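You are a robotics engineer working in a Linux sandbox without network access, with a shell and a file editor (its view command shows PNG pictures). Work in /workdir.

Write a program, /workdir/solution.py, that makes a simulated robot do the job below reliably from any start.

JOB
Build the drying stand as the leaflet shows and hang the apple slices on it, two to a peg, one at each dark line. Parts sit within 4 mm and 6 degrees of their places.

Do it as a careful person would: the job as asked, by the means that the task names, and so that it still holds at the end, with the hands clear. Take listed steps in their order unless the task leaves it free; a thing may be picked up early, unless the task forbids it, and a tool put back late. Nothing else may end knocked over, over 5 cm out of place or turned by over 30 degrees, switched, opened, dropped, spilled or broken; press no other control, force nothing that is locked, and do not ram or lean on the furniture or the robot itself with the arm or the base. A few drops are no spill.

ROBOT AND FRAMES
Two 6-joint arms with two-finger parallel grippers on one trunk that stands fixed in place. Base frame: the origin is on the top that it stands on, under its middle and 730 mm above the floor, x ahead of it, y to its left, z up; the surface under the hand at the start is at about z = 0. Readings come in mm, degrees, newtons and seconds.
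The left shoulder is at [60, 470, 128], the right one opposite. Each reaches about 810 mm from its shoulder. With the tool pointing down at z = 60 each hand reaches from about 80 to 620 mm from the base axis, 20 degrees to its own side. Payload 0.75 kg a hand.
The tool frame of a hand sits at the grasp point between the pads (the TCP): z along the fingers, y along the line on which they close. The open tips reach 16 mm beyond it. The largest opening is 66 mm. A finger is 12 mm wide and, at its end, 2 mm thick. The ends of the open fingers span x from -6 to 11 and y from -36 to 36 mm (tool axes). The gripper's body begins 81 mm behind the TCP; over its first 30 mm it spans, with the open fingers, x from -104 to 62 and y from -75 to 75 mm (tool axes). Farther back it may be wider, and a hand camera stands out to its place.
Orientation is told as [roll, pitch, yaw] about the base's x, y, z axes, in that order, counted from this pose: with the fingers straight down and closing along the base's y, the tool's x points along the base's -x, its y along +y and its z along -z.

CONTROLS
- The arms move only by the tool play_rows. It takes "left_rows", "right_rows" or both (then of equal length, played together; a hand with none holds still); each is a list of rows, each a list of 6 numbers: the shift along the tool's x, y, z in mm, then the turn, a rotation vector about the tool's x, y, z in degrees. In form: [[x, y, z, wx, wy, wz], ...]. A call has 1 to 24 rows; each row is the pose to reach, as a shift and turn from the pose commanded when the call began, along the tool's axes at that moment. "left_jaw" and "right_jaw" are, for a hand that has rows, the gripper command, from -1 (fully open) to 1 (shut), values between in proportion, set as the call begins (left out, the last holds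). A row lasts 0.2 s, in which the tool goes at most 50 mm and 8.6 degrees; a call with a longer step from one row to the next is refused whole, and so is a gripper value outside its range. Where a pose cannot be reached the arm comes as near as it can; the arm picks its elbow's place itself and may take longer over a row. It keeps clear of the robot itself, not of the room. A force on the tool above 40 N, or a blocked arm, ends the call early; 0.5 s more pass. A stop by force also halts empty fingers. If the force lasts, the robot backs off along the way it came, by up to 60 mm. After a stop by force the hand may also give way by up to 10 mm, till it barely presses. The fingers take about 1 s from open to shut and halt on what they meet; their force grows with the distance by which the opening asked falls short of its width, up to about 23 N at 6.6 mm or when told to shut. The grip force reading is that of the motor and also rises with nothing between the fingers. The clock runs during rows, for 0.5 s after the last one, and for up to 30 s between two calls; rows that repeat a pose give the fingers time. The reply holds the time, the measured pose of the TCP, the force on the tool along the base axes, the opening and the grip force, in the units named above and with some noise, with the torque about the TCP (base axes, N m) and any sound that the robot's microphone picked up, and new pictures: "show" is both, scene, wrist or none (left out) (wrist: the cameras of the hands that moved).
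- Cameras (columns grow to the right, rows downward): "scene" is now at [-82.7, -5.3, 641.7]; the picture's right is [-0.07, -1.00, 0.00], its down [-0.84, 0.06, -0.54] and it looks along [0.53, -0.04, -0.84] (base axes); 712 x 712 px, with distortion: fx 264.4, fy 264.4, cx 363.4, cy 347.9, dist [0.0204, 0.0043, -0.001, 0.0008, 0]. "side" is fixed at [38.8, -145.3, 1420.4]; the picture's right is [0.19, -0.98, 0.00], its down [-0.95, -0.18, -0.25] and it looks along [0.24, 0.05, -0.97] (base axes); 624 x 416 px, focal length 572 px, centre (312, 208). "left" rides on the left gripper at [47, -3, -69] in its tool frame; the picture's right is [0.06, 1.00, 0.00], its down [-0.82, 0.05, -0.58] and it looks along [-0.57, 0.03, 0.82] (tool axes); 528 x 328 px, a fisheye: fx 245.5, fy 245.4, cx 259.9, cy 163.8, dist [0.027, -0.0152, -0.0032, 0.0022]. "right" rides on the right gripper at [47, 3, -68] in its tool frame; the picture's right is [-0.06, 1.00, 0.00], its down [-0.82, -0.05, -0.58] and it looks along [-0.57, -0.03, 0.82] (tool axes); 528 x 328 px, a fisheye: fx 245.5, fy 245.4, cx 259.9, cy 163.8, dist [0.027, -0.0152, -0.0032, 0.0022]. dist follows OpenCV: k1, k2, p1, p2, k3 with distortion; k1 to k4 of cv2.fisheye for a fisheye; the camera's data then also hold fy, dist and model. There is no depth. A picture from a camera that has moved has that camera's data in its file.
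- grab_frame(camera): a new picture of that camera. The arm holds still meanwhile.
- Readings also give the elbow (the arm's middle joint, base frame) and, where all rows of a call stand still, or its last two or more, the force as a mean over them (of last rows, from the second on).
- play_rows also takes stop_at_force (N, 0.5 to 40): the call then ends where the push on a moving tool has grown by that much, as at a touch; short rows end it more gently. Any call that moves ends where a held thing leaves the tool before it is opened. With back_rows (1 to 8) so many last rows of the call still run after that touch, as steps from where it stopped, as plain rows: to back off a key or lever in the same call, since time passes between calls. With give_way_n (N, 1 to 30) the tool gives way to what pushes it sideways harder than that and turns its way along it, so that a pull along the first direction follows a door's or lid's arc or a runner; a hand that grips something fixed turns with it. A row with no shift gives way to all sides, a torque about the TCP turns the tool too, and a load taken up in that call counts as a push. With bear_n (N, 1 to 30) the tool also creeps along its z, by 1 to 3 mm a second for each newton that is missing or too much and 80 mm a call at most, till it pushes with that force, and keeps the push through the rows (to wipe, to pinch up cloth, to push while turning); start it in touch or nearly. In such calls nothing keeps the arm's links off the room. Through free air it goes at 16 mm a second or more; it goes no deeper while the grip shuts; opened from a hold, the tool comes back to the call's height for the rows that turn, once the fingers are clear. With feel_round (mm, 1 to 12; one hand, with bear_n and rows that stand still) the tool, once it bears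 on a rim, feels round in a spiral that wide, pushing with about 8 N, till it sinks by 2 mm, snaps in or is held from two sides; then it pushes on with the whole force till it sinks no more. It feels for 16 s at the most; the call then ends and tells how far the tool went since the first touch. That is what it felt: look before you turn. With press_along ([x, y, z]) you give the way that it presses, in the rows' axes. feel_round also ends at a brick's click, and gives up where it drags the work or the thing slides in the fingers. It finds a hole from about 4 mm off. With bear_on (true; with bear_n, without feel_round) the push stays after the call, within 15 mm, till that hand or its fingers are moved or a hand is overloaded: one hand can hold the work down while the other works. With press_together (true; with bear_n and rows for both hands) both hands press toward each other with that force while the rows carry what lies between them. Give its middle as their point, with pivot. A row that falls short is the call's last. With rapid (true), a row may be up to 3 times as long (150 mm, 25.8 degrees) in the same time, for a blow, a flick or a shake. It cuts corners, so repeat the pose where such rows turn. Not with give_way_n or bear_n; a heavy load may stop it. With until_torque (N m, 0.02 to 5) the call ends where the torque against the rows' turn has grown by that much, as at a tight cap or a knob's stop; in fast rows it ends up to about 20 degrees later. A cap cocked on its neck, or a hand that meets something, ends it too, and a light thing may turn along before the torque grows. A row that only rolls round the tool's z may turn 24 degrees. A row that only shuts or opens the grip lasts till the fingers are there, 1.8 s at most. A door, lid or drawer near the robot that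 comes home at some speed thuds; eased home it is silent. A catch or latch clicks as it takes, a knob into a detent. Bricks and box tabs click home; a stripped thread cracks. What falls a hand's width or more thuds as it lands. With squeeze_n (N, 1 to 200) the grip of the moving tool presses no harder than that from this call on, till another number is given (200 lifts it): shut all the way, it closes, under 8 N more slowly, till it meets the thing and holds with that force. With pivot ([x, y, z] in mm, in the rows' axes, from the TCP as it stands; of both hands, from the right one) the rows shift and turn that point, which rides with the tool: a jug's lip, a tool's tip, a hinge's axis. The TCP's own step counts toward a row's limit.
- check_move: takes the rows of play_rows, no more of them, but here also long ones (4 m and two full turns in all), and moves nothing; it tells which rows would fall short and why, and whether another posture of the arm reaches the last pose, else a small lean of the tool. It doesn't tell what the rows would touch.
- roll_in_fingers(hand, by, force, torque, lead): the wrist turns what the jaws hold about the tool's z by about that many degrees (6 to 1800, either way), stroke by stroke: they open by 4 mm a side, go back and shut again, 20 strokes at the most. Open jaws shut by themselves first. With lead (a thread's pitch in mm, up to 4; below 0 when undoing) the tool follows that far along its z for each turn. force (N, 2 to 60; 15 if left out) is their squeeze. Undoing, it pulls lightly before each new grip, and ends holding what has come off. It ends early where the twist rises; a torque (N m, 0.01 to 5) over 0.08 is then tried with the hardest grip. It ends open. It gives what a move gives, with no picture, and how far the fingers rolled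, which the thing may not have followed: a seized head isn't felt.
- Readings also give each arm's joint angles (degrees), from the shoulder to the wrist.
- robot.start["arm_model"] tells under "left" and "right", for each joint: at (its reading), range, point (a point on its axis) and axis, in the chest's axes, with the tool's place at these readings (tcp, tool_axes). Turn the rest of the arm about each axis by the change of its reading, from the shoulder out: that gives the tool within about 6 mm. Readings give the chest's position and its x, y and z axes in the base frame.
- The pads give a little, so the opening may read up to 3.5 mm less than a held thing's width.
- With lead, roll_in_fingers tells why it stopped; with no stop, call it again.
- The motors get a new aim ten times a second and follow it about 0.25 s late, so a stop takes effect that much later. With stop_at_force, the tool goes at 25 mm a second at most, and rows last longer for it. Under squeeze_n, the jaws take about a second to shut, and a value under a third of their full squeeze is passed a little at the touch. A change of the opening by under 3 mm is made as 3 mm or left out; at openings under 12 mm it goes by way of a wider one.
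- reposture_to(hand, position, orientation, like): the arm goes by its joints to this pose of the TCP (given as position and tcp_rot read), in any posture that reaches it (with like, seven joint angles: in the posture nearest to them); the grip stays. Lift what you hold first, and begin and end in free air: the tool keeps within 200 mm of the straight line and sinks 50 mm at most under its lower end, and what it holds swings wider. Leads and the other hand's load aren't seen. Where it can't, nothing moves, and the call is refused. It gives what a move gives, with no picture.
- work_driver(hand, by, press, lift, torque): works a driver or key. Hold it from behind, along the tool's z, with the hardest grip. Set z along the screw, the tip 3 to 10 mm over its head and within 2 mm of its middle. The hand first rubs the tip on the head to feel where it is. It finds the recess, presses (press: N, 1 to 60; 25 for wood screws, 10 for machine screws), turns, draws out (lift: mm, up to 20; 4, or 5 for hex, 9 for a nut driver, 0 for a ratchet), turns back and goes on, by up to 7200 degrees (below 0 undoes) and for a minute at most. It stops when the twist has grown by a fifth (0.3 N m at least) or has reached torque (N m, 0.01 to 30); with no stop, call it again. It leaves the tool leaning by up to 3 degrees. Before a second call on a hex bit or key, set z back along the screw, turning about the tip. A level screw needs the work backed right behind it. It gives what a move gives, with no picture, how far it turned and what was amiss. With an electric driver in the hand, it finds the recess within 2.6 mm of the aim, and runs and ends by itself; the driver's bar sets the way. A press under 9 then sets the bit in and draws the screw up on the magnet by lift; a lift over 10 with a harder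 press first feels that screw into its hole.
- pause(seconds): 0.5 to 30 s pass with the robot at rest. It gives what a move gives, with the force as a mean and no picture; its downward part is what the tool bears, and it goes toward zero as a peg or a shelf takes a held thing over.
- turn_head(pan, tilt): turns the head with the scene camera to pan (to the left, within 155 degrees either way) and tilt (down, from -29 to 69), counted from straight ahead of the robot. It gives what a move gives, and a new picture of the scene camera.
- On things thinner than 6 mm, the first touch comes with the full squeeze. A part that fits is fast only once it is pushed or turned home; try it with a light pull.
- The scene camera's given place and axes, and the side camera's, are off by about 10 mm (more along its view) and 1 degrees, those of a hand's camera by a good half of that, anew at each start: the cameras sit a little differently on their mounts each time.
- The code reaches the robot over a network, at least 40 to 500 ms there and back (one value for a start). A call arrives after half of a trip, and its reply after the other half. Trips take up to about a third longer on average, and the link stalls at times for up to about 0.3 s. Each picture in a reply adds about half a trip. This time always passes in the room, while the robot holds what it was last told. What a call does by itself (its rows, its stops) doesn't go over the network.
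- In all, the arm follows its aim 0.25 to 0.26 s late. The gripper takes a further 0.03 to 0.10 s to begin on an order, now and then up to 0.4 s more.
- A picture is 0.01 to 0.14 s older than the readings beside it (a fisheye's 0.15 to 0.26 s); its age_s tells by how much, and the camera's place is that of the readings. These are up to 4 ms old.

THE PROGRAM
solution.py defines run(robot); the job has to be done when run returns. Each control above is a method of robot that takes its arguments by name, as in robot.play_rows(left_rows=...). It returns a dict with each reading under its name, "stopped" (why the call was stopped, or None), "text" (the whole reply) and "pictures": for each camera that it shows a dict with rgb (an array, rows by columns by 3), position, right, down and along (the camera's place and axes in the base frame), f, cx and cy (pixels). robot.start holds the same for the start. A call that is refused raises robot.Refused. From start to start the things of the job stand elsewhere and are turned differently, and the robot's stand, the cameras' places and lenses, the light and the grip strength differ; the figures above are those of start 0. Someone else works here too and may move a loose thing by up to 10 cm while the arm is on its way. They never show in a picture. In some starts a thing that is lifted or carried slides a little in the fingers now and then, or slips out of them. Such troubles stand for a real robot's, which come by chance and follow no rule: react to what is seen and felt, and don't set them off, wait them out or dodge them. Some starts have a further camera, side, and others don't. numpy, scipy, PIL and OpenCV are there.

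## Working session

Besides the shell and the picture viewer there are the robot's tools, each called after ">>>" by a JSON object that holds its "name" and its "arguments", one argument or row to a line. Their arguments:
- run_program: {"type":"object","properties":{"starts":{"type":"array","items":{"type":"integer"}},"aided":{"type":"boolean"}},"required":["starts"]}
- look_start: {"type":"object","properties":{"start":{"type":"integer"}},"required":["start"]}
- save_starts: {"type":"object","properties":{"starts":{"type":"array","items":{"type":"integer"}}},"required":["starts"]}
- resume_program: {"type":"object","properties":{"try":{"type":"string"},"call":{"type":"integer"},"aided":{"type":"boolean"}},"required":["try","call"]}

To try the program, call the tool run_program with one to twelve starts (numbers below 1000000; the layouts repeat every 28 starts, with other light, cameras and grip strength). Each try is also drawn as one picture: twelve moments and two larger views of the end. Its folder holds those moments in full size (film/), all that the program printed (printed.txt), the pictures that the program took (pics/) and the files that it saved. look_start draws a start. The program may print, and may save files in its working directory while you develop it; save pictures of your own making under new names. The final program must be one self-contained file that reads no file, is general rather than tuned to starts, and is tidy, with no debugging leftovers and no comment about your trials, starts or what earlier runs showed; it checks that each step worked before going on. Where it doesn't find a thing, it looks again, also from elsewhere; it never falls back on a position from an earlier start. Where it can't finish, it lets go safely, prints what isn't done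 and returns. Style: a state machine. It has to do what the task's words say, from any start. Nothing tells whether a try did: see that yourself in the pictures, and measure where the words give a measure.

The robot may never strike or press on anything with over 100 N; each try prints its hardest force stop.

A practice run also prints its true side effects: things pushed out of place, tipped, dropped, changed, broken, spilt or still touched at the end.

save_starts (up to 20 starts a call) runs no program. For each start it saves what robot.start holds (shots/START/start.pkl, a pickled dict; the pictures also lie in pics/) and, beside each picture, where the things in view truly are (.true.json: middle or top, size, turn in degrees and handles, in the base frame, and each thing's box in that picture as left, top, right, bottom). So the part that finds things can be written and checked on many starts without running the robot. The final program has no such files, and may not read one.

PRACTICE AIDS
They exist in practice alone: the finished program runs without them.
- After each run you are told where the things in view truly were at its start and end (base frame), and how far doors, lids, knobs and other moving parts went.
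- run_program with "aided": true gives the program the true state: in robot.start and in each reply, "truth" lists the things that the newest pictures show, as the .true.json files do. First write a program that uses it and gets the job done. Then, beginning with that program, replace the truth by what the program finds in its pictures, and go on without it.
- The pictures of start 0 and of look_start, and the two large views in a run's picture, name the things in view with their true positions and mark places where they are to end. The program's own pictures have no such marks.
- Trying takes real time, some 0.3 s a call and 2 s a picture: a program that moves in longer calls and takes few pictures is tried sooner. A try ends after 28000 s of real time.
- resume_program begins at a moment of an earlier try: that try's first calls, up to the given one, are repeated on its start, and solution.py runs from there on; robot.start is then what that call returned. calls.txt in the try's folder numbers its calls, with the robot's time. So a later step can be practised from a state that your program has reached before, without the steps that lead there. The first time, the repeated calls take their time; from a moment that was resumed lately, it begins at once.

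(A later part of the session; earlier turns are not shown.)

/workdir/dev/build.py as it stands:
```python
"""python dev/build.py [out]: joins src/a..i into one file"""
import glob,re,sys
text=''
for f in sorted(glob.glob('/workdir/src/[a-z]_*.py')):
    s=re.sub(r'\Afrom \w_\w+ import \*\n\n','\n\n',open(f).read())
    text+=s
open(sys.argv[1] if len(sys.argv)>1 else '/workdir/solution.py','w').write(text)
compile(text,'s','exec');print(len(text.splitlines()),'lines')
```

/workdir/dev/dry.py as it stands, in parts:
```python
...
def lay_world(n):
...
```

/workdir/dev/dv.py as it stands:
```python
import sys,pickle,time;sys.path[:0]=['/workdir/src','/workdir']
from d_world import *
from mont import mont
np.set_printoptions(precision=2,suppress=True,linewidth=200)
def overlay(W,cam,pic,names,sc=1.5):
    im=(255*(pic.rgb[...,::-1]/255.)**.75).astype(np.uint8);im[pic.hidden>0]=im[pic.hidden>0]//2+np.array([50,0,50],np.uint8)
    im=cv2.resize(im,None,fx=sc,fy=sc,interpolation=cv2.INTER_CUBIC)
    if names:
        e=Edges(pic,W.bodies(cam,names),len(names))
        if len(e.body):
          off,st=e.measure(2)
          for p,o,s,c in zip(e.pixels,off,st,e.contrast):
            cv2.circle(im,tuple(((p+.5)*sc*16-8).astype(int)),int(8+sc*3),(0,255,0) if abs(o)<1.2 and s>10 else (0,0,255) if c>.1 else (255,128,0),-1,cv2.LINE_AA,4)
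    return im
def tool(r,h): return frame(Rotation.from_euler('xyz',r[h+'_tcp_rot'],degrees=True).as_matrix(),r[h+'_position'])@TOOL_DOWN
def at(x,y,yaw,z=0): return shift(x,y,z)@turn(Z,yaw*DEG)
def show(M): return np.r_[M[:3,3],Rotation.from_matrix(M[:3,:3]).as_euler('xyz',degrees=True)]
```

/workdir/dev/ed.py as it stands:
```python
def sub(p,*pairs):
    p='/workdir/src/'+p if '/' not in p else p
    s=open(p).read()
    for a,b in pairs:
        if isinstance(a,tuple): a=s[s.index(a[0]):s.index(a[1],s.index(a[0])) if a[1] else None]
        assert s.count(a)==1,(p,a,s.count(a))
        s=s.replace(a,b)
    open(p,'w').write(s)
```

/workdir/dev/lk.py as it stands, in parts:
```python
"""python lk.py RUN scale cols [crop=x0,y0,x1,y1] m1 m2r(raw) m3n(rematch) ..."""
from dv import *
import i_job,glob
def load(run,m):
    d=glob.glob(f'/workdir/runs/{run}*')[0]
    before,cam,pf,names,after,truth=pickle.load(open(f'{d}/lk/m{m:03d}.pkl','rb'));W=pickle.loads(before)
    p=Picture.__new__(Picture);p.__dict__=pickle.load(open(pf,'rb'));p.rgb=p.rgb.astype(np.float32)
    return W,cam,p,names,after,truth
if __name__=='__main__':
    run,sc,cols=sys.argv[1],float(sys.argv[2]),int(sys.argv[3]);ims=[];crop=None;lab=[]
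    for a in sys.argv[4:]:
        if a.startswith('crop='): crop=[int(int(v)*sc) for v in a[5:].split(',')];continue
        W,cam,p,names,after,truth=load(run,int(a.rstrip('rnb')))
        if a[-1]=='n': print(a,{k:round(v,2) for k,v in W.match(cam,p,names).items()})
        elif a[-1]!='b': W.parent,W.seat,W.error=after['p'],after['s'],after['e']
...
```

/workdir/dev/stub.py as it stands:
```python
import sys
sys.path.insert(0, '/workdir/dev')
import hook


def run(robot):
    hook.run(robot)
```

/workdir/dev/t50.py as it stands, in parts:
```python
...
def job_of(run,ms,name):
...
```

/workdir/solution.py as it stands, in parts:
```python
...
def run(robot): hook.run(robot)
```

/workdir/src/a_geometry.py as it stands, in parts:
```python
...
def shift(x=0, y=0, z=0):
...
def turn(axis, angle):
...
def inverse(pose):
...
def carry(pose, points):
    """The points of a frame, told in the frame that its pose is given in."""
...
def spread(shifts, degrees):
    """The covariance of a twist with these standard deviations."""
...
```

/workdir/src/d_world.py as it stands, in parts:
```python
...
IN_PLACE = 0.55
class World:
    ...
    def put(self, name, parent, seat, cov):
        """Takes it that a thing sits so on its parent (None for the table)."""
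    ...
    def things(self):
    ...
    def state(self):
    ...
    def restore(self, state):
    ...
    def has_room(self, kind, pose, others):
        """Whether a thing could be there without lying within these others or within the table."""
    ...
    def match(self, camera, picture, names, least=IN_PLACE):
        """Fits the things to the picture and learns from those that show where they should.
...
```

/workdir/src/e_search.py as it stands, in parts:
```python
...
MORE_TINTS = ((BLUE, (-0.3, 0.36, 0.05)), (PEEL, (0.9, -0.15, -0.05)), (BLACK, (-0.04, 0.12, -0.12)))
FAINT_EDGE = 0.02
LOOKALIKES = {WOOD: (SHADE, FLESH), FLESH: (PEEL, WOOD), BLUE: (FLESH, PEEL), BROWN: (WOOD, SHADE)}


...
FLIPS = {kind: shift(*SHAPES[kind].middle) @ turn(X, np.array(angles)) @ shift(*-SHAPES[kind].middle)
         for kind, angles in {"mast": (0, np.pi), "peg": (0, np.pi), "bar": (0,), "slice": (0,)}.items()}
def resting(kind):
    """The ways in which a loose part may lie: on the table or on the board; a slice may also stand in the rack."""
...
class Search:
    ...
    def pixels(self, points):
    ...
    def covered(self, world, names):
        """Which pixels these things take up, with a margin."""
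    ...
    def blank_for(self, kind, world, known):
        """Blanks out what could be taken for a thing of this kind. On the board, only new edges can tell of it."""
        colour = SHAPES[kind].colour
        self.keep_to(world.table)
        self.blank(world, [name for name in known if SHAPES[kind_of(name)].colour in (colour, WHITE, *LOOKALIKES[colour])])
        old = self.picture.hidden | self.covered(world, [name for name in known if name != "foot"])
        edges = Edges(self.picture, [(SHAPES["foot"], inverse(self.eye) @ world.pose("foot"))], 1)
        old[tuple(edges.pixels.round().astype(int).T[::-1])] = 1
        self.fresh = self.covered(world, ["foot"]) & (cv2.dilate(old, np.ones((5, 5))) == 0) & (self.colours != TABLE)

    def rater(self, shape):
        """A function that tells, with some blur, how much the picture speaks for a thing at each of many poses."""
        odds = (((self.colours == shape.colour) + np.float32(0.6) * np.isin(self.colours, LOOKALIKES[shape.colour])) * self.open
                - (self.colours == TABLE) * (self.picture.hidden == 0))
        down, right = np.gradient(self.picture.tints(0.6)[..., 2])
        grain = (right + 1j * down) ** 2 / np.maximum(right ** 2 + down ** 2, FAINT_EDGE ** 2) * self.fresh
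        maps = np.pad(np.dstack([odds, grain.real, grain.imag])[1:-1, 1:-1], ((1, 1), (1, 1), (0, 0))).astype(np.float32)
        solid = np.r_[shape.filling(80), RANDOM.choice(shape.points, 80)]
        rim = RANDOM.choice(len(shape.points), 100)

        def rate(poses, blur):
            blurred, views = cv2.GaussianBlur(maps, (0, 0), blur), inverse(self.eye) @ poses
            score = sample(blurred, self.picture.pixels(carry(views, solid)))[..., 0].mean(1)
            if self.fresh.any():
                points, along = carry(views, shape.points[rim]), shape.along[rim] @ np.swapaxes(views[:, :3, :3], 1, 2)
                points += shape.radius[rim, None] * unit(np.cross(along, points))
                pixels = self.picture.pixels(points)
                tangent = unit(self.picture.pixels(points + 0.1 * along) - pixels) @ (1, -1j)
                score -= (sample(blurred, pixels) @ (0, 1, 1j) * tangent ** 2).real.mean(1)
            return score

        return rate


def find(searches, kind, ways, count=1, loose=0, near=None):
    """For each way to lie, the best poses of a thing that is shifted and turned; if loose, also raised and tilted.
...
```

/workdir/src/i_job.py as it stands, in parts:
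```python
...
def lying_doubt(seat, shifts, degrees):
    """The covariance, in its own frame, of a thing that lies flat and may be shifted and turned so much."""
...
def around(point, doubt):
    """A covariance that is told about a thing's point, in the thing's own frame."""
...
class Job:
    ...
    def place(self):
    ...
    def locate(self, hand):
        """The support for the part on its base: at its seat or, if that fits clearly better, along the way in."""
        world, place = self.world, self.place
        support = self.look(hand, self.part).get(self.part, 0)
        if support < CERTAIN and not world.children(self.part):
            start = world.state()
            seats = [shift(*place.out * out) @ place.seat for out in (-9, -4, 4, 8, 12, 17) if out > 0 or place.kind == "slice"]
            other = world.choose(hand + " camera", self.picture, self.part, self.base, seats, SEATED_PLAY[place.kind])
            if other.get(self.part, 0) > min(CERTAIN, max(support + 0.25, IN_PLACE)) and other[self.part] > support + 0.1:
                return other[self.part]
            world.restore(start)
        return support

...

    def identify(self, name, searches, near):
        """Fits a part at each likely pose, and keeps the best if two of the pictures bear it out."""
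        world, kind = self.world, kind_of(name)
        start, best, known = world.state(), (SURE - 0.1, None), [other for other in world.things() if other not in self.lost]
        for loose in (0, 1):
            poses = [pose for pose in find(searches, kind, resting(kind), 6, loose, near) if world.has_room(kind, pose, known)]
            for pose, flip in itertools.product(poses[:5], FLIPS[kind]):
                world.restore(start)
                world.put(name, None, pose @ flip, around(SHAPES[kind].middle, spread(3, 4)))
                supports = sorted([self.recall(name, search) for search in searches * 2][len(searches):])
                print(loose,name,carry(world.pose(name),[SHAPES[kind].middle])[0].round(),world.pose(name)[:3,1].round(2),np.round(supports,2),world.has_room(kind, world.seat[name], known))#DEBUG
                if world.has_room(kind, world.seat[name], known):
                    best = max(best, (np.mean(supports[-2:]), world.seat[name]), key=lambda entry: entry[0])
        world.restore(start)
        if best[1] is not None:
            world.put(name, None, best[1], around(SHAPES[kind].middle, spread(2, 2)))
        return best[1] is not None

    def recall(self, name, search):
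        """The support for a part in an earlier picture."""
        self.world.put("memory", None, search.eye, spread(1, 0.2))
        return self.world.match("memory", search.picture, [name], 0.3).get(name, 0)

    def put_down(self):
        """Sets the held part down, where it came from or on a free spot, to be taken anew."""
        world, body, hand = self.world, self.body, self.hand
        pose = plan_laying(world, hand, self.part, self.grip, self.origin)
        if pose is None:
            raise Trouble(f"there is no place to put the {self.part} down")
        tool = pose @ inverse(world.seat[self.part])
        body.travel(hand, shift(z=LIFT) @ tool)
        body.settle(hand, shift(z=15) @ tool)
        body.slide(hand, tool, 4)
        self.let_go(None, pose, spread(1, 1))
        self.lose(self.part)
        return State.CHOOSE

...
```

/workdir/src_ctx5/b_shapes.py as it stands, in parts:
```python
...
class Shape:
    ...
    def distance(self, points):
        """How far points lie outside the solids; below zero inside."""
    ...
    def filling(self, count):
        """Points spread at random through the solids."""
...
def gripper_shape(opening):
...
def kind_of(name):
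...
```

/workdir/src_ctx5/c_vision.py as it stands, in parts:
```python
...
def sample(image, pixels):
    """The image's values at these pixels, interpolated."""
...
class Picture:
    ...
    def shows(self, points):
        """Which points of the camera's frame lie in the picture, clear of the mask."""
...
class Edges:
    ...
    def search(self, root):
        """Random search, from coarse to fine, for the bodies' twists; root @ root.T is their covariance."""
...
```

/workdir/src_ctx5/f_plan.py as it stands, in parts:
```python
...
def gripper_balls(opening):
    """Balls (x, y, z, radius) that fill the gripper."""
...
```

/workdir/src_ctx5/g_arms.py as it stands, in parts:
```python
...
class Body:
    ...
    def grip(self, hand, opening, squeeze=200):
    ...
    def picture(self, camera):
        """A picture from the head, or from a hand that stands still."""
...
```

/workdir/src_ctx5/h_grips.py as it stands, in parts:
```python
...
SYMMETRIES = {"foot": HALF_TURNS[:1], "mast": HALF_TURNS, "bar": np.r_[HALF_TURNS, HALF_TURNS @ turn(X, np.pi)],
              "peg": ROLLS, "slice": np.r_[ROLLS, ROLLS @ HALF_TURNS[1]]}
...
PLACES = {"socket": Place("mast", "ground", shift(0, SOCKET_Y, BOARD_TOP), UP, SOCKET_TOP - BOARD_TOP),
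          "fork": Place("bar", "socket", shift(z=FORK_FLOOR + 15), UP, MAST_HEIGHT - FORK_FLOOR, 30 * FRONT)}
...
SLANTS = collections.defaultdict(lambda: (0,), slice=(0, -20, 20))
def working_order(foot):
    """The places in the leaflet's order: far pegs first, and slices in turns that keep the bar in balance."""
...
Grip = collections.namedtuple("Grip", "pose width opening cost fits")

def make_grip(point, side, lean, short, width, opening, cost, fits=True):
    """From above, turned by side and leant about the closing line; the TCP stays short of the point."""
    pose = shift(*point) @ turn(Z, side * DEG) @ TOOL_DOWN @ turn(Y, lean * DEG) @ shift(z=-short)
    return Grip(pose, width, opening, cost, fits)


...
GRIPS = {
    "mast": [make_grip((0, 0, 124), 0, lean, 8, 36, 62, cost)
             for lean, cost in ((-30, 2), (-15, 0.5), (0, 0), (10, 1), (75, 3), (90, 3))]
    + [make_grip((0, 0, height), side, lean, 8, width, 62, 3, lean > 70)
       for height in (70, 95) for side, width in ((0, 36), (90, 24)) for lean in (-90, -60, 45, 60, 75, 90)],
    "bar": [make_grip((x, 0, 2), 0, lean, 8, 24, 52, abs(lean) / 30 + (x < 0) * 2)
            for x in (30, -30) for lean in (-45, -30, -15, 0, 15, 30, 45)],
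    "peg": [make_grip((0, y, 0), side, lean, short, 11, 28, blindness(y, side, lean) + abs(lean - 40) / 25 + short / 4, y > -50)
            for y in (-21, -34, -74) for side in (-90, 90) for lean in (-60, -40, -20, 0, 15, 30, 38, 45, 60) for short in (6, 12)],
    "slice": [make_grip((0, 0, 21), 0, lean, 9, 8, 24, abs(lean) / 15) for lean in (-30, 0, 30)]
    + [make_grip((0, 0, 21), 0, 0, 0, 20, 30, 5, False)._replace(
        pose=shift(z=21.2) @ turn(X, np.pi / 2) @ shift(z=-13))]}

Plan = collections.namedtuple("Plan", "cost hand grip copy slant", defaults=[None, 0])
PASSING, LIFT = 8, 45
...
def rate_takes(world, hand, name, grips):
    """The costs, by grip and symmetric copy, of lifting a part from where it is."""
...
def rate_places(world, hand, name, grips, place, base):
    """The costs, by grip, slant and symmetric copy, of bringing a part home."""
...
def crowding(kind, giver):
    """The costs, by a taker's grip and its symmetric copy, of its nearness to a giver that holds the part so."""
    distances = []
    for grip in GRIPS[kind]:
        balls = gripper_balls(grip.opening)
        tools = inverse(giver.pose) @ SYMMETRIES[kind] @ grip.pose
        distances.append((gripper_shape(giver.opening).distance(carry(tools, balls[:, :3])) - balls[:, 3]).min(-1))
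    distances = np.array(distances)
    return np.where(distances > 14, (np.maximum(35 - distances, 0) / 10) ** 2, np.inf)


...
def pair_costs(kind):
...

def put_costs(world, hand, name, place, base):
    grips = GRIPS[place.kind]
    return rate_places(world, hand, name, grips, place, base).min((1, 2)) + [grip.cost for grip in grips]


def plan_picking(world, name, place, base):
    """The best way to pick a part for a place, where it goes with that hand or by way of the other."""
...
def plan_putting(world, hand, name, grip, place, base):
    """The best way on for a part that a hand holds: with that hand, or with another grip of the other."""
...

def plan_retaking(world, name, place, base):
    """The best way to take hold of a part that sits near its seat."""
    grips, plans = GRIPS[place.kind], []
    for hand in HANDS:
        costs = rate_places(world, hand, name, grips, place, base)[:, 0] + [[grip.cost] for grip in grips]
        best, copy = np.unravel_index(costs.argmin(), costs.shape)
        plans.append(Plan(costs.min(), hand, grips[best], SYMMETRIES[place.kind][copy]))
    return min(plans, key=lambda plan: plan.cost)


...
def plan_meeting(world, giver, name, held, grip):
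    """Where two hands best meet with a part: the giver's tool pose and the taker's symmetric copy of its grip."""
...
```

```bash
cd /workdir; cat > /tmp/e1.py <<'E'
import sys;sys.path.insert(0,'/workdir/dev')
from ed import sub
sub('e_search.py',
("    def rater(",'''    def has_colour(self, shape, pose):
        """Whether most of what shows of a thing at this pose has the thing's colour."""
        points = carry(inverse(self.eye) @ pose, shape.filling(150))
        columns, rows = self.picture.pixels(points[self.picture.shows(points)]).round().astype(int).T
        return np.isin(self.colours[rows, columns], (shape.colour, *LOOKALIKES[shape.colour])).sum() > 0.7 * len(rows)

    def rater('''))
sub('i_job.py',
(("    def identify(","    def put_down("),'''    def identify(self, name, searches, near):
        """Fits a part at each likely pose, and keeps the best if two of the pictures bear it out."""
        world, kind = self.world, kind_of(name)
        shape, known = SHAPES[kind], [other for other in world.things() if other not in self.lost]
        start, best = world.state(), (IN_PLACE + 0.05, None)

        def likely(pose):
            return world.has_room(kind, pose, known) and sum(search.has_colour(shape, pose) for search in searches) > 1

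        for loose in (0, 1):
            poses = [*filter(likely, find(searches, kind, resting(kind), 8, loose, near))]
            for pose, flip in itertools.product(poses[:6], FLIPS[kind]):
                world.restore(start)
                world.put(name, None, pose @ flip, around(shape.middle, spread(2 + 0.08 * np.ptp(shape.bounds, axis=0), 4)))
                supports = [self.recall(name, search) for search in searches * 2][len(searches):]
                print(loose,name,carry(world.pose(name),[SHAPES[kind].middle])[0].round(),world.pose(name)[:3,1].round(2),np.round(supports,2),likely(world.seat[name]))#DEBUG
                if likely(world.seat[name]):
                    best = max(best, (np.mean(sorted(supports)[-2:]), world.seat[name]), key=lambda entry: entry[0])
        world.restore(start)
        if best[1] is not None:
            world.put(name, None, best[1], around(shape.middle, spread(2, 2)))
        return best[1] is not None

    def recall(self, name, search):
        """The support for a part in an earlier picture."""
        self.world.put("memory", None, search.eye, spread(1, 0.2))
        return self.world.match("memory", search.picture, [name], 0.4).get(name, 0)

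'''))
E
python /tmp/e1.py; cd dev; python t50.py
```

```text
0 peg1 [505. -77.  30.] [-1.   -0.03  0.01] [0.21 0.43 0.24] True
0 peg1 [483. -76.  25.] [1.   0.01 0.01] [0.36 0.58 0.62] False
0 peg1 [429. -78.  30.] [-1.  0.  0.] [0.05 0.03 0.14] True
0 peg1 [482. -76.  27.] [1.   0.02 0.  ] [0.34 0.58 0.57] False
0 peg1 [559. -70.  33.] [ 1.    0.01 -0.03] [0.02 0.12 0.45] True
0 peg1 [552. -76.  28.] [-1.   -0.01  0.06] [0.25 0.42 0.07] False
0 peg1 [ 482. -142.   30.] [0.61 0.79 0.  ] [0.05 0.03 0.  ] True
0 peg1 [ 482. -142.   30.] [-0.61 -0.79  0.  ] [0.05 0.01 0.02] True
0 peg1 [ 428. -164.   30.] [-1.   -0.08  0.  ] [0.15 0.   0.  ] True
0 peg1 [ 428. -164.   30.] [1.   0.08 0.  ] [0. 0. 0.] True
1 peg1 [ 457. -131.   74.] [ 0.4   0.47 -0.79] [0.01 0.27 0.  ] True
1 peg1 [ 457. -131.   74.] [-0.4  -0.47  0.79] [0.1 0.2 0. ] True
1 peg1 [498. -78.  58.] [-0.95 -0.04  0.3 ] [0.29 0.46 0.33] True
1 peg1 [525. -77.  50.] [ 0.96  0.01 -0.27] [0.55 0.18 0.38] True
False [ 453.73 -179.58  153.66    0.21   -0.18 -178.53] 9.582973957061768
0 peg1 [499. -76.  30.] [1.   0.02 0.04] [0.6  0.54 0.45] False
0 peg1 [496. -76.  30.] [-1.   -0.02  0.  ] [0.23 0.07 0.17] True
0 peg1 [ 472. -117.   31.] [-0.26 -0.97  0.02] [0.63 0.72 0.14] True
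0 peg1 [ 471. -117.   30.] [0.33 0.94 0.  ] [0.01 0.11 0.2 ] True
0 peg1 [555. -74.  30.] [-1.   -0.05 -0.04] [0.51 0.26 0.1 ] True
0 peg1 [564. -74.  30.] [1.   0.05 0.  ] [0.19 0.19 0.  ] True
0 peg1 [429. -89.  30.] [-0.93 -0.37  0.  ] [0.03 0.   0.3 ] True
0 peg1 [429. -89.  30.] [0.93 0.37 0.  ] [0.17 0.04 0.08] True
0 peg1 [ 562. -156.   30.] [-1. -0.  0.] [0.19 0.   0.  ] True
0 peg1 [ 562. -156.   30.] [1. 0. 0.] [0.08 0.   0.  ] True
0 peg1 [ 428. -174.   28.] [ 0.7   0.71 -0.01] [0.06 0.07 0.41] True
0 peg1 [ 429. -175.   28.] [-0.69 -0.72  0.  ] [0.07 0.14 0.  ] False
1 peg1 [490. -76.  28.] [ 1.    0.02 -0.07] [0.2  0.34 0.25] False
1 peg1 [456. -77.  27.] [-1.   -0.04  0.03] [0.21 0.32 0.39] False
1 peg1 [ 444. -142.  111.] [ 0.46  0.53 -0.72] [0.   0.13 0.  ] True
1 peg1 [ 444. -142.  111.] [-0.46 -0.53  0.72] [0.05 0.18 0.  ] True
1 peg1 [ 501. -150.   67.] [ 0.77 -0.41  0.49] [0.08 0.03 0.14] True
1 peg1 [ 476. -147.   51.] [-0.77  0.41 -0.48] [0.48 0.41 0.  ] True
True [ 460.97 -160.45   31.46    0.97   -0.02  165.18] 10.343873500823975
```

```bash
cd /workdir/dev; cat > t51.py <<'E'
from t50 import *
j,S=job_of('021_start0',(202,205,208),'peg1');W=j.world;sh=SHAPES['peg']
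known=[n for n in W.things() if n!='peg1']
R=[s.rater(sh) for s in S]
for p in find(S,'peg',resting('peg')[1:],8,0,W.pose('peg1')[:3,3]):
    print(carry(p,[sh.middle])[0],p[:3,1],[round(float(r(p[None],0.7)[0]),2) for r in R],W.has_room('peg',p,known),[s.has_colour(sh,p) for s in S])
for d in (-20,-10,0,10,20,40):
  p=at(461,-161,164,30.5)@shift(*-sh.middle)@shift(y=-d);print(d,carry(p,[sh.middle])[0],[round(float(r(p[None],0.7)[0]),2) for r in R],[round(float(r(p[None],3)[0]),2) for r in R],W.has_room('peg',p,known))
E
python t51.py
```

```text
[276.86  71.73  30.5 ] [0.2  0.98 0.  ] [0.18, 0.2, 0.49] True [np.False_, np.False_, np.True_]
[509.85 -76.58  30.5 ] [-1.   -0.02  0.  ] [0.16, 0.23, 0.26] True [np.True_, np.True_, np.True_]
[451.96 -77.15  30.5 ] [-1.    0.01  0.  ] [0.11, 0.23, 0.13] True [np.True_, np.True_, np.True_]
[ 459.32 -160.19   30.5 ] [-0.44 -0.9   0.  ] [0.13, 0.04, 0.07] True [np.True_, np.True_, np.True_]
[286.35 119.19  30.5 ] [0.22 0.97 0.  ] [0.03, 0.12, 0.16] False [np.False_, np.False_, np.True_]
[358.35  51.95  30.5 ] [-0.13 -0.99  0.  ] [0.11, 0.13, 0.0] True [np.False_, np.False_, np.False_]
[569.92 -77.95  30.5 ] [-1.    0.03  0.  ] [0.02, 0.09, 0.07] True [np.True_, np.True_, np.True_]
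[ 532.39 -163.15   30.5 ] [-0.89  0.46  0.  ] [0.07, 0.03, -0.0] True [np.True_, np.True_, np.True_]
-20 [ 455.49 -180.23   30.5 ] [-0.02, -0.05, -0.02] [-0.01, -0.11, -0.01] True
-10 [ 458.24 -170.61   30.5 ] [0.02, -0.06, -0.0] [0.02, -0.07, -0.0] True
0 [ 461.  -161.    30.5] [0.24, 0.05, -0.01] [0.08, 0.02, 0.01] True
10 [ 463.76 -151.39   30.5 ] [-0.13, 0.05, -0.02] [-0.07, 0.05, 0.0] True
20 [ 466.51 -141.77   30.5 ] [-0.11, 0.05, 0.02] [-0.09, 0.04, -0.01] True
40 [ 472.03 -122.55   30.5 ] [-0.04, -0.07, 0.05] [-0.0, -0.04, 0.03] True
```

```bash
cd /workdir; cat > /tmp/e1.py <<'E'
import sys;sys.path.insert(0,'/workdir/dev')
from ed import sub
sub('e_search.py',
("        rim = RANDOM.choice(len(shape.points), 100)\n","""        lengths = np.bincount(shape.piece)[shape.piece]
        rim = RANDOM.choice(np.nonzero(lengths > 0.4 * lengths.max())[0], 80)
"""))
E
python /tmp/e1.py; cd dev; python t51.py; python t50.py
```

```text
[506.93 -77.02  30.5 ] [1.   0.01 0.  ] [0.41, 0.5, 0.43] True [np.True_, np.True_, np.True_]
[ 460.63 -160.43   30.5 ] [-0.31 -0.95  0.  ] [0.49, 0.13, 0.07] True [np.True_, np.True_, np.True_]
[273.46  59.71  30.5 ] [-0.18 -0.98  0.  ] [0.11, 0.3, 0.5] False [np.True_, np.False_, np.True_]
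[429.37 -80.24  30.5 ] [-1.   -0.07  0.  ] [0.21, 0.25, 0.27] True [np.True_, np.True_, np.True_]
[572.09 -77.34  30.5 ] [ 1.   -0.01  0.  ] [0.17, 0.23, 0.16] True [np.True_, np.True_, np.True_]
[ 545.5  -155.13   30.5 ] [1. 0. 0.] [0.3, 0.0, 0.0] True [np.True_, np.True_, np.True_]
[358.49  49.62  30.5 ] [-0.12 -0.99  0.  ] [0.12, 0.12, 0.0] True [np.False_, np.False_, np.False_]
-20 [ 455.49 -180.23   30.5 ] [0.36, 0.04, 0.01] [0.37, -0.03, 0.01] True
-10 [ 458.24 -170.61   30.5 ] [0.47, 0.06, 0.05] [0.43, 0.05, 0.04] True
0 [ 461.  -161.    30.5] [0.48, 0.12, 0.06] [0.45, 0.11, 0.06] True
10 [ 463.76 -151.39   30.5 ] [0.43, 0.15, 0.08] [0.4, 0.14, 0.09] True
20 [ 466.51 -141.77   30.5 ] [0.3, 0.11, 0.11] [0.29, 0.12, 0.09] True
40 [ 472.03 -122.55   30.5 ] [0.21, 0.1, -0.01] [0.19, 0.1, -0.01] True
0 peg1 [504. -77.  30.] [1.   0.02 0.  ] [0.25 0.   0.37] True
0 peg1 [504. -76.  29.] [-1.   -0.02 -0.02] [0.4  0.42 0.12] True
0 peg1 [448. -78.  30.] [-1.   -0.02  0.  ] [0.03 0.01 0.1 ] True
0 peg1 [450. -77.  30.] [ 1.    0.03 -0.04] [0.52 0.23 0.22] True
0 peg1 [ 465. -145.   30.] [0.31 0.95 0.  ] [0.04 0.21 0.  ] True
0 peg1 [ 462. -160.   27.] [-0.36 -0.93  0.05] [0.49 0.7  0.54] False
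0 peg1 [523. -76.  29.] [1.   0.01 0.03] [0.27 0.47 0.22] True
0 peg1 [564. -76.  30.] [-1.   -0.01  0.  ] [0.03 0.01 0.14] True
0 peg1 [ 449. -193.   30.] [-0.35 -0.94  0.  ] [0.01 0.   0.  ] True
0 peg1 [ 451. -190.   31.] [ 0.33  0.94 -0.04] [0.41 0.65 0.  ] True
0 peg1 [ 551. -156.   30.] [ 1.   -0.03  0.  ] [0. 0. 0.] True
0 peg1 [ 551. -156.   30.] [-1.    0.03  0.  ] [0. 0. 0.] True
1 peg1 [ 444. -132.  108.] [ 0.38  0.31 -0.87] [0.   0.02 0.01] True
1 peg1 [ 444. -132.  108.] [-0.38 -0.31  0.87] [0.04 0.19 0.  ] True
1 peg1 [476. -87.  51.] [-0.92  0.14 -0.37] [0.03 0.26 0.  ] True
1 peg1 [483. -86.  49.] [ 0.91 -0.14  0.38] [0.09 0.31 0.53] True
1 peg1 [ 459. -161.   39.] [-0.31 -0.95  0.08] [0.68 0.63 0.  ] True
1 peg1 [ 456. -167.   40.] [ 0.33  0.93 -0.15] [0.22 0.15 0.  ] True
1 peg1 [ 445. -150.   80.] [-0.4  -0.82  0.41] [0.05 0.07 0.  ] True
1 peg1 [ 438. -165.   86.] [ 0.4   0.82 -0.4 ] [0.04 0.43 0.  ] True
1 peg1 [505. -96.  74.] [-1.   -0.03  0.01] [0.04 0.1  0.37] True
1 peg1 [473. -96.  76.] [ 1.    0.01 -0.02] [0.09 0.   0.17] True
True [ 445.55 -203.31   42.32    5.28  -34.92  158.9 ] 9.997353076934814
0 peg1 [485. -77.  30.] [-1.   -0.01  0.  ] [0.24 0.19 0.2 ] True
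0 peg1 [498. -76.  30.] [1.   0.02 0.03] [0.23 0.54 0.41] True
0 peg1 [ 456. -178.   29.] [ 0.33  0.94 -0.04] [0.43 0.56 0.  ] True
0 peg1 [ 467. -139.   30.] [-0.24 -0.97  0.  ] [0.18 0.   0.21] True
0 peg1 [535. -76.  30.] [1.   0.03 0.  ] [0.   0.17 0.37] True
0 peg1 [535. -76.  30.] [-1.   -0.03  0.  ] [0.1  0.   0.08] True
0 peg1 [430. -78.  30.] [-1.   -0.03  0.  ] [0.11 0.05 0.12] True
0 peg1 [450. -77.  30.] [ 1.    0.05 -0.08] [0.25 0.46 0.18] True
0 peg1 [ 448. -194.   30.] [-0.39 -0.92  0.  ] [0.15 0.15 0.  ] True
0 peg1 [ 448. -194.   30.] [0.39 0.92 0.  ] [0.08 0.16 0.  ] True
0 peg1 [ 543. -157.   30.] [ 0.98 -0.21  0.  ] [0.   0.05 0.  ] True
0 peg1 [ 543. -157.   30.] [-0.98  0.21  0.  ] [0.04 0.07 0.  ] True
1 peg1 [ 460. -140.   75.] [-0.41 -0.62  0.67] [0.1  0.1  0.14] True
1 peg1 [ 460. -134.   69.] [ 0.33  0.74 -0.59] [0.42 0.24 0.03] True
1 peg1 [ 459. -135.   61.] [-0.1   0.88  0.46] [0.16 0.4  0.03] True
1 peg1 [ 458. -155.   48.] [-0.15 -0.92 -0.36] [0.47 0.45 0.  ] True
1 peg1 [ 447. -202.   31.] [-0.24 -0.95 -0.19] [0.38 0.55 0.  ] True
1 peg1 [ 450. -190.   34.] [0.24 0.95 0.19] [0.33 0.22 0.  ] True
False [ 453.73 -179.58  153.66    0.21   -0.18 -178.53] 9.425115823745728
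```

```bash
cd /workdir/dev; cat > t51.py <<'E'
from t50 import *
j,S=job_of('021_start0',(202,205,208),'peg1');W=j.world
s=S[0]
xs,ys=np.meshgrid(np.arange(-160,160,.5),np.arange(-85,85,.5))
P=carry(W.pose('foot'),np.stack([xs,ys,0*xs+25],-1).reshape(-1,3))
im=sample(s.picture.rgb,s.pixels(P).reshape(*xs.shape,2))
cv2.imwrite('/workdir/v/a.png',im[::-1,:,::-1].astype(np.uint8))
E
python t51.py
```

```text
(no output)
```

View /workdir/v/a.png

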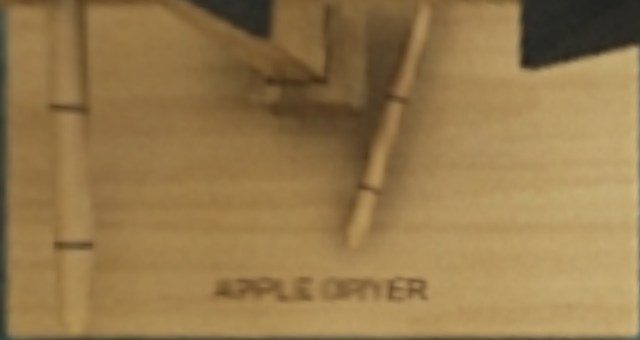

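```bash
cd /workdir; cat > /tmp/e1.py <<'E'
import sys;sys.path.insert(0,'/workdir/dev')
from ed import sub
sub('e_search.py',
("""        self.fresh = self.covered(""","""        cv2.fillConvexPoly(old, self.pixels(carry(world.pose("foot"), LABEL)).clip(-3000, 3000).astype(np.int32), 1)
        self.fresh = self.covered("""),
("FAINT_EDGE = 0.02\n","FAINT_EDGE = 0.02\nLABEL = [(x, y, BOARD_TOP) for x, y in ((-56, -68), (56, -68), (56, -52), (-56, -52))]\n"))
sub('i_job.py',
("""                world.put(name, None, pose @ flip, around(shape.middle, spread(2 + 0.08 * np.ptp(shape.bounds, axis=0), 4)))
""","""                doubt = spread(3, 4) if loose else lying_doubt(pose @ flip, 2, 3)
                world.put(name, None, pose @ flip, around(shape.middle, doubt + spread(0.04 * np.ptp(shape.bounds, axis=0), 0.3)))
"""))
E
python /tmp/e1.py; cd dev; python t50.py | awk '/False \[|^True/ || /0\.[5-9].*0\.[5-9].*\] (True|False)$/'
```

```text
0 peg1 [ 468. -135.   30.] [ 0.29  0.96 -0.  ] [0.54 0.49 0.27] True
0 peg1 [ 452. -190.   31.] [ 0.31  0.95 -0.  ] [0.38 0.56 0.  ] True
1 peg1 [ 463. -161.   32.] [-0.26 -0.96 -0.1 ] [0.88 0.7  0.59] True
1 peg1 [ 442. -167.   67.] [-0.12 -0.86 -0.49] [0.13 0.64 0.01] True
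1 peg1 [ 451. -166.   69.] [0.13 0.89 0.44] [0.51 0.2  0.  ] True
True [ 451.09 -203.99   27.26   -8.59   49.7   158.44] 8.788156032562256
0 peg1 [ 461. -161.   31.] [-0.28 -0.96 -0.  ] [0.69 0.69 0.  ] True
0 peg1 [ 490. -102.   30.] [-0.66 -0.75  0.  ] [0.48 0.35 0.47] True
0 peg1 [ 485. -105.   30.] [0.57 0.82 0.  ] [0.13 0.12 0.11] True
True [ 448.61 -203.96   30.59   -0.03   -0.    163.46] 8.805333375930786
```

```bash
cd /workdir; cat dev/dry.py | head -60; cat dev/lay.py | head -30
```

```text
from dv import *
from h_grips import *
from lay import layout
import os
def lay_world(n):
    f=f'/workdir/dev/cache{n}.pkl'
    if not os.path.exists(f):
        D=layout(n);s=pickle.load(open(f'/workdir/shots/{n}/start.pkl','rb'));p=Picture(s['pictures']['scene']);S=Search(p,p.pose);o=S.table_outline();S.keep_to(o)
        P={k:at(*D[v][0]['centre'][:2],D[v][0]['yaw'],15*(k=='bar')) for k,v in dict(foot='drying stand foot',mast='forked mast',bar='cross bar').items()}
        P['leaflet']=S.leaflet()
        for k in('foot','leaflet','mast','bar'): S.blank(SHAPES[kind_of(k)],P[k])
        for k,v,c in(('rest','peg rest','drying peg'),('rack','slice rack','cored apple slice')):
            if v in D: P[k]=at(*D[v][0]['centre'][:2],D[v][0]['yaw'])
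            else:
                M=S.find(SHAPES[k],np.eye(4))[0][1];y=D[c][0]['yaw'] if c in D else None
                C=np.array([t['centre'] for t in D.get(c,[])]);P[k]=M
                a=min((show(M)[5]+q for q in((0,180,-180) if k=='rest' else range(-270,360,90))),key=lambda a:abs(a+90));P[k]=at(*M[:2,3],a)
        pickle.dump((P,np.sort(o[:,0])[2:].mean()),open(f,'wb'))
    P,wall=pickle.load(open(f,'rb'));W=World();W.wall=wall;W.table=np.array([(-100,-700),(wall,-700),(wall,700),(-100,700.)]);C=spread(1,1)
    for k,M in P.items(): W.put(k,None,M,C)
    for i,x in enumerate(REST_SLOTS): W.put(f'peg{i}','rest',shift(x,55,27.4),C)
    for i,(x,y) in enumerate(RACK_SLOTS): W.put(f'slice{i}','rack',shift(x,y,38),C)
    for h in HANDS: W.read_joints(h,solve(h,shift(300,SHOULDER[h][1],320)@TOOL_DOWN));W.opening[h]=66
    return W
if __name__=='__main__':
  for n in map(int,sys.argv[1:]) if sys.argv[1:] else range(28):
    W=lay_world(n);filled={'ground':'foot'};out=[];t=time.time()
    for i,k in enumerate(working_order(W.pose('foot'))):
            p=PLACES[k];names=[m for m in W.things() if kind_of(m)==p.kind and m not in filled.values()]
            names.sort(key=lambda m:np.linalg.norm(W.pose(m)[:3,3]-SHOULDER['right']))
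            m=names[0];pl=plan_picking(W,m,p,W.pose(filled[p.on]))
            pp=plan_putting(W,pl.hand,m,pl.grip,p,W.pose(filled[p.on]))
            out.append('%s%s%s%.0f'%(pl.hand[0].upper(),'>'*(pp.hand!=pl.hand),'/'*(pp.slant!=0),pl.cost));W.put(m,filled[p.on],p.seat,spread(1,1));filled[k]=m
            if i%4==1: out.append('|')
    print('%2d'%n,show(W.pose('foot'))[[0,1,5]].round(),'%.0f'%W.wall,*out,'%.0fs'%(time.time()-t))
import json,glob,numpy as np
def layout(n):
    D={}
    for f in sorted(glob.glob(f'/workdir/shots/{n}/pics/*.true.json')):
        for t in json.load(open(f))['things']:
            L=D.setdefault(t['name'],[])
            if all(np.linalg.norm(np.subtract(t['centre'],u['centre']))>3 for u in L): L.append(t)
    return D
if __name__=='__main__':
  for n in range(28):
    D=layout(n);f=D['drying stand foot'][0];a=np.radians(f['yaw']);R=np.array([[np.cos(a),-np.sin(a)],[np.sin(a),np.cos(a)]])
    far=[np.linalg.norm(f['centre'][:2]+R@[x,-80]-[60,-470]) for x in(-125,-45,45,125)];far2=[np.linalg.norm(f['centre'][:2]+R@[x,30]-[60,-470]) for x in(-125,125)]
    s=lambda k:' '.join('%4d,%4d,%4d'%(*t['centre'][:2],t['yaw']) for t in D.get(k,[])[:1]).ljust(14)
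    print('%2d'%n,'F',s('drying stand foot'),'M',s('forked mast'),'B',s('cross bar'),'rest',s('peg rest'),'rack',s([k for k in D if 'rack' in k or 'slice r' in k or 'holder' in k][0]) if any('rack' in k for k in D) else '', 'L',*[s(k) for k in D if 'leaf' in k or 'instr' in k],np.round(far),np.round(far2))
  print(D.keys())
```

```bash
cd /workdir; cat > /tmp/e1.py <<'E'
import sys;sys.path.insert(0,'/workdir/dev')
from ed import sub
sub('h_grips.py',
('''def make_grip(point, side, lean, short, width, opening, cost, fits=True):
    """From above, turned by side and leant about the closing line; the TCP stays short of the point."""
    pose = shift(*point) @ turn(Z, side * DEG) @ TOOL_DOWN @ turn(Y, lean * DEG) @ shift(z=-short)
    return Grip(pose, width, opening, cost, fits)
''','''def make_grip(point, side, lean, short, width, opening, cost, fits=True, way=UPRIGHT):
    """From above a part that lies this way, turned by side and leant about the closing line; short of the point."""
    pose = shift(*point) @ inverse(way) @ turn(Z, side * DEG) @ TOOL_DOWN @ turn(Y, lean * DEG) @ shift(z=-short)
    return Grip(pose, width, opening, cost, fits)
'''),
("""            for x in (30, -30) for lean in (-45, -30, -15, 0, 15, 30, 45)],""",
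"""            for x in (30, -30) for lean in (-45, -30, -15, 0, 15, 30, 45)]
    + [make_grip((x, 0, 0), 0, lean, 8, 30, 56, 5, False, ON_SIDE) for x in (35, -35) for lean in (-30, 0, 30)],"""),
("""    + [make_grip((0, 0, 21), 0, 0, 0, 20, 30, 5, False)._replace(
        pose=shift(z=21.2) @ turn(X, np.pi / 2) @ shift(z=-13))]}""",
"""    + [make_grip((0, 0, 21.2), 0, lean, 14, 20, 30, 5, False, ON_SIDE) for lean in (-20, 0, 20)]}"""))
sub('i_job.py',
("""            seats = [shift(*place.out * out) @ place.seat for out in (-9, -4, 4, 8, 12, 17) if out > 0 or place.kind == "slice"]
""","""            outs = (4, 8, 12, 17) if place.kind != "slice" else (-8, -4, 4, 8) if support >= IN_PLACE else range(-34, 35, 5)
            seats = [shift(*place.out * out) @ place.seat for out in outs]
"""))
E
python /tmp/e1.py; cd dev; cat > t52.py <<'E'
from dry import *
rng=np.random.default_rng(int(sys.argv[1]))
for kind,name,goal in (('mast','mast','socket'),('bar','bar','fork'),('peg','peg1','hole 3'),('slice','slice3','inner line of peg 3')):
  for wi,way in enumerate(resting(kind)):
    out=[];t=time.time()
    while len(out)<8:
        n=rng.integers(28);W=lay_world(n);filled={'ground':'foot'}
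        order=working_order(W.pose('foot'))
        for k in order[:order.index(goal)]:
            p=PLACES[k];m=[m for m in W.things() if kind_of(m)==p.kind and m not in filled.values() and m!=name][0]
            W.put(m,filled[p.on],p.seat,spread(1,1));filled[k]=m
        low=carry(way,SHAPES[kind].bounds)[:,2].min()
        if 20<low<30: pose=W.pose('foot')@at(rng.uniform(-130,130),rng.uniform(-70,70),rng.uniform(0,360))@way
        elif low>5: break
        else: pose=at(rng.uniform(200,550),rng.uniform(-400,300),rng.uniform(0,360))@way
        if not W.has_room(kind,pose,[m for m in W.things() if m!=name]): continue
        W.put(name,None,pose,spread(1,1));p=PLACES[goal];base=W.pose(filled[p.on])
        pl=plan_picking(W,name,p,base)
        if np.isinf(pl.cost): out.append('NO');continue
        W.put(name,pl.hand,inverse(pl.grip.pose),spread(1,1))
        pp=plan_putting(W,pl.hand,name,pl.grip,p,base);s=pl.hand[0].upper()
        if pp.hand!=pl.hand: s+='>' if plan_meeting(W,pl.hand,name,pl.grip,pp.grip) else '>NOMEET'
        out.append(s+'%.0f'%pl.cost)
    print(kind,wi,*out,'%.0fs'%(time.time()-t))
E
python t52.py 1
```

```text
mast 0 R1 R0 R1 L>17 R4 R7 R7 R2 1s
mast 1 L>14 L>15 L>14 R5 L>12 NO R4 NO 1s
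mast 2 R4 R9 R4 L>10 R5 L>17 L5 NO 1s
mast 3 R2 R0 L6 R3 R2 R5 NO R4 1s
mast 4 R4 NO R4 R8 R4 R5 R4 R4 1s
mast 5 NO R7 R4 NO R5 NO R>16 NO 1s
bar 0 R7 R1 R4 R1 L>8 R9 R2 L>10 1s
bar 1 NO L>13 NO NO L>13 L>13 NO L>12 2s
bar 2 NO R1 R1 R3 R1 R0 R1 R9 1s
bar 3 NO NO NO NO NO NO NO NO 0s
peg 0 R13 R12 L14 NO NO R14 R17 L>19 34s
peg 1 NO R>25 NO R14 NO NO NO NO 5s
slice 0 NO NO NO NO NO NO NO NO 2s
slice 1 NO NO NO NO NO NO NO NO 1s
slice 2 0s
```

```bash
cd /workdir; cat > /tmp/e1.py <<'E'
import sys;sys.path.insert(0,'/workdir/dev')
from ed import sub
sub('h_grips.py',
(("def put_costs(","def plan_retaking("),'''def rate_onward(world, name, place, base, passes):
    """The costs, by hand and grip, of getting a part home with so many hand-overs at the most."""
    grips = GRIPS[place.kind]
    own = np.array([grip.cost for grip in grips])
    costs = {hand: rate_places(world, hand, name, grips, place, base).min((1, 2)) + own for hand in HANDS}
    for _ in range(passes):
        costs = {hand: np.minimum(costs[hand], PASSING + own / 2 + (costs[OTHER[hand]] + pair_costs(place.kind)).min(1))
                 for hand in HANDS}
    return costs


def plan_picking(world, name, place, base):
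    """The best way to pick a part for a place, where it goes with that hand or by way of the other."""
    grips, plans = GRIPS[place.kind], []
    for hand, onward in rate_onward(world, name, place, base, 2).items():
        costs = rate_takes(world, hand, name, grips) + onward[:, None]
        best, copy = np.unravel_index(costs.argmin(), costs.shape)
        plans.append(Plan(costs.min(), hand, grips[best], SYMMETRIES[place.kind][copy]))
    return min(plans, key=lambda plan: plan.cost)


def plan_putting(world, hand, name, grip, place, base):
    """The best way on for a part that a hand holds: with that hand, or with another grip of the other."""
    own = rate_places(world, hand, name, [grip], place, base)[0]
    passing = PASSING + rate_onward(world, name, place, base, 1)[OTHER[hand]] + crowding(place.kind, grip).min(1)
    slant, copy = np.unravel_index(own.argmin(), own.shape)
    return min(Plan(own.min(), hand, grip, SYMMETRIES[place.kind][copy], SLANTS[place.kind][slant]),
               Plan(passing.min(), OTHER[hand], GRIPS[place.kind][passing.argmin()]), key=lambda plan: plan.cost)


'''))
E
python /tmp/e1.py; cd dev; cat > t53.py <<'E'
from dry import *
t=time.time();print(pair_costs('slice').round(1));print(pair_costs('bar')[-6:].round(1));print(time.time()-t)
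W=lay_world(1);W.put('slice3',None,at(300,-100,0)@LYING['slice'][0],spread(1,1))
print(rate_takes(W,'right','slice3',GRIPS['slice']).min(1))
import cProfile;cProfile.run("pair_costs('peg')",sort='tottime')
E
python t53.py | head -32
```

```text
[[1.3 0.9 1.1 inf inf inf]
 [0.8 0.5 0.7 inf inf inf]
 [1.2 0.8 1.1 inf inf inf]
 [inf inf inf inf inf inf]
 [inf inf inf inf inf inf]
 [inf inf inf inf inf inf]]
[[inf inf inf inf inf inf inf inf inf inf inf inf inf inf 2.1 2.6 2.1 2.  2.2 1.8]
 [inf inf inf inf 4.3 0.2 0.1 0.1 0.2 1.6 inf inf inf inf 0.9 0.  0.  0.  0.  0.2]
 [inf inf inf 0.8 0.  0.  0.  0.  0.  0.  0.1 inf inf inf 0.5 0.  0.  0.  0.  0. ]
 [inf inf inf 0.3 0.  0.  0.  0.  0.  0.  0.  inf inf inf 0.5 0.  0.  0.  0.  0. ]
 [inf inf inf inf 2.  0.  0.  0.  0.  0.3 inf inf inf inf 0.8 0.  0.  0.  0.  0.1]
 [inf inf inf inf inf inf inf inf inf inf inf inf inf inf 0.8 0.9 0.7 0.7 0.7 0.5]]
0.43485045433044434
[ inf  inf  inf  inf 0.56 1.54]
         5109716 function calls in 29.873 seconds

   Ordered by: internal time

   ncalls  tottime  percall  cumtime  percall filename:lineno(function)
   455009   17.139    0.000   17.139    0.000 {method 'reduce' of 'numpy.ufunc' objects}
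    11664    8.151    0.001   25.386    0.002 b_shapes.py:91(distance)
    11665    0.619    0.000    5.087    0.000 _linalg.py:2623(norm)
    11664    0.531    0.000    3.729    0.000 f_plan.py:15(gripper_balls)
    81648    0.463    0.000    0.706    0.000 function_base.py:26(linspace)
   244945    0.460    0.000    1.305    0.000 _methods.py:117(_mean)
   244944    0.373    0.000    1.678    0.000 fromnumeric.py:3735(mean)
   244945    0.281    0.000    0.317    0.000 _methods.py:75(_count_reduce_items)
    11664    0.236    0.000    0.254    0.000 a_geometry.py:49(carry)
      108    0.191    0.002   29.872    0.277 h_grips.py:115(crowding)
    11665    0.180    0.000    0.233    0.000 _index_tricks_impl.py:344(__getitem__)
    81649    0.112    0.000    0.369    0.000 _methods.py:234(_ptp)
   244945    0.107    0.000    0.107    0.000 {built-in method numpy.asanyarray}
```

```bash
cd /workdir; sed -i 's/np.where(distances > 14, /np.where(distances > 10, /' src/h_grips.py; cd dev; python t53.py | head -6; python t52.py 1
```

```text
[[1.3 0.9 1.1 inf inf inf]
 [0.8 0.5 0.7 6.  inf 6. ]
 [1.2 0.8 1.1 inf inf inf]
 [inf inf inf inf inf inf]
 [inf inf inf inf inf inf]
 [inf inf inf inf inf inf]]
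mast 0 R1 R0 R1 L>17 R4 R7 R7 R2 1s
mast 1 L>14 L>15 L>14 R5 L>12 NO R4 NO 2s
mast 2 R4 R9 R4 L>10 R5 L>17 L5 NO 1s
mast 3 R2 R0 L6 R3 R2 R5 NO R4 1s
mast 4 R4 NO R4 R8 R4 R5 R4 R4 1s
mast 5 NO R7 R4 NO R5 NO R>16 NO 1s
bar 0 R7 R1 R4 R1 L>8 R9 R2 L>10 2s
bar 1 NO L>13 R>22 R>20 L>13 L>13 NO L>12 2s
bar 2 NO R1 R1 R3 R1 R0 R1 R9 1s
bar 3 R>20 R>23 R>19 NO NO R>19 R>24 R>19 2s
peg 0 R13 R12 L14 NO NO R14 R17 L>19 37s
peg 1 NO R>25 NO R14 NO NO NO NO 6s
slice 0 NO NO NO NO NO NO NO NO 2s
slice 1 NO NO NO NO NO NO NO NO 1s
slice 2 0s
```

```bash
cd /workdir/dev; cat > t53.py <<'E'
from dry import *
for gi in (3,4,5):
  giver=GRIPS['slice'][gi]
  for grip in GRIPS['slice'][:3]:
    balls = gripper_balls(grip.opening)
    tools = inverse(giver.pose) @ SYMMETRIES['slice'] @ grip.pose
    d=(gripper_shape(giver.opening).distance(carry(tools, balls[:, :3])) - balls[:, 3])
    b=d.min(-1).argmax();print(gi,d.min(-1).max().round(1),b,balls[d[b].argmin()])
E
python t53.py
```

```text
3 6.0 13 [ 6.05 13.4  14.5   1.25]
3 7.8 12 [-4.2  13.4  14.5   1.25]
3 6.8 12 [-4.2  13.4  14.5   1.25]
4 6.0 13 [ 6.05 13.4  14.5   1.25]
4 8.1 12 [-4.2  13.4  14.5   1.25]
4 6.8 12 [-4.2  13.4  14.5   1.25]
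5 6.0 13 [ 6.05 13.4  14.5   1.25]
5 7.8 36 [ -4.2  -13.4   14.5    1.25]
5 6.8 12 [-4.2  13.4  14.5   1.25]
```

```bash
cd /workdir; cat > /tmp/e1.py <<'E'
import sys;sys.path.insert(0,'/workdir/dev')
from ed import sub
sub('h_grips.py',
("""[make_grip((0, 0, 21), 0, lean, 9, 8, 24, abs(lean) / 15) for lean in (-30, 0, 30)]""",
"""[make_grip((0, 0, 21), 0, lean, short, 8, 24, cost) for lean, short, cost in ((-30, 9, 2), (0, 9, 0), (30, 9, 2), (0, 13, 4))]"""))
E
python /tmp/e1.py; cd dev; sed -i "s/^for kind,name,goal in \(.*\):$/for kind,name,goal in (\1)[int(sys.argv[2]):]:/" t52.py; python t52.py 1 3
```

```text
slice 0 R>22 R>28 R>27 L>21 L>23 NO L>21 L>21 5s
slice 1 NO NO NO NO NO NO NO NO 1s
slice 2 0s
```

```bash
cd /workdir; cat solution.py; cd dev; python dry.py 0 4 9 | cut -c1-170
```

```text
import sys; sys.path.insert(0,'/workdir/dev'); import hook
def run(robot): hook.run(robot)
 0 [ 497. -120.  180.] 801 L>15 R1 | R17 R9 L6 L4 | R0 R/5 R0 R/3 | R0 R/8 R0 R5 | 36s
 4 [ 467. -132.   -2.] 722 L17 R4 | R3 R3 R4 R7 | R0 R0 R0 R0 | R0 R0 R0 R0 | 8s
 9 [ 455. -136.  -95.] 856 R4 R3 | L3 L9 L>17 L>17 | R0 R0 R0 R0 | R0 R0 R0 R0 | 8s
```

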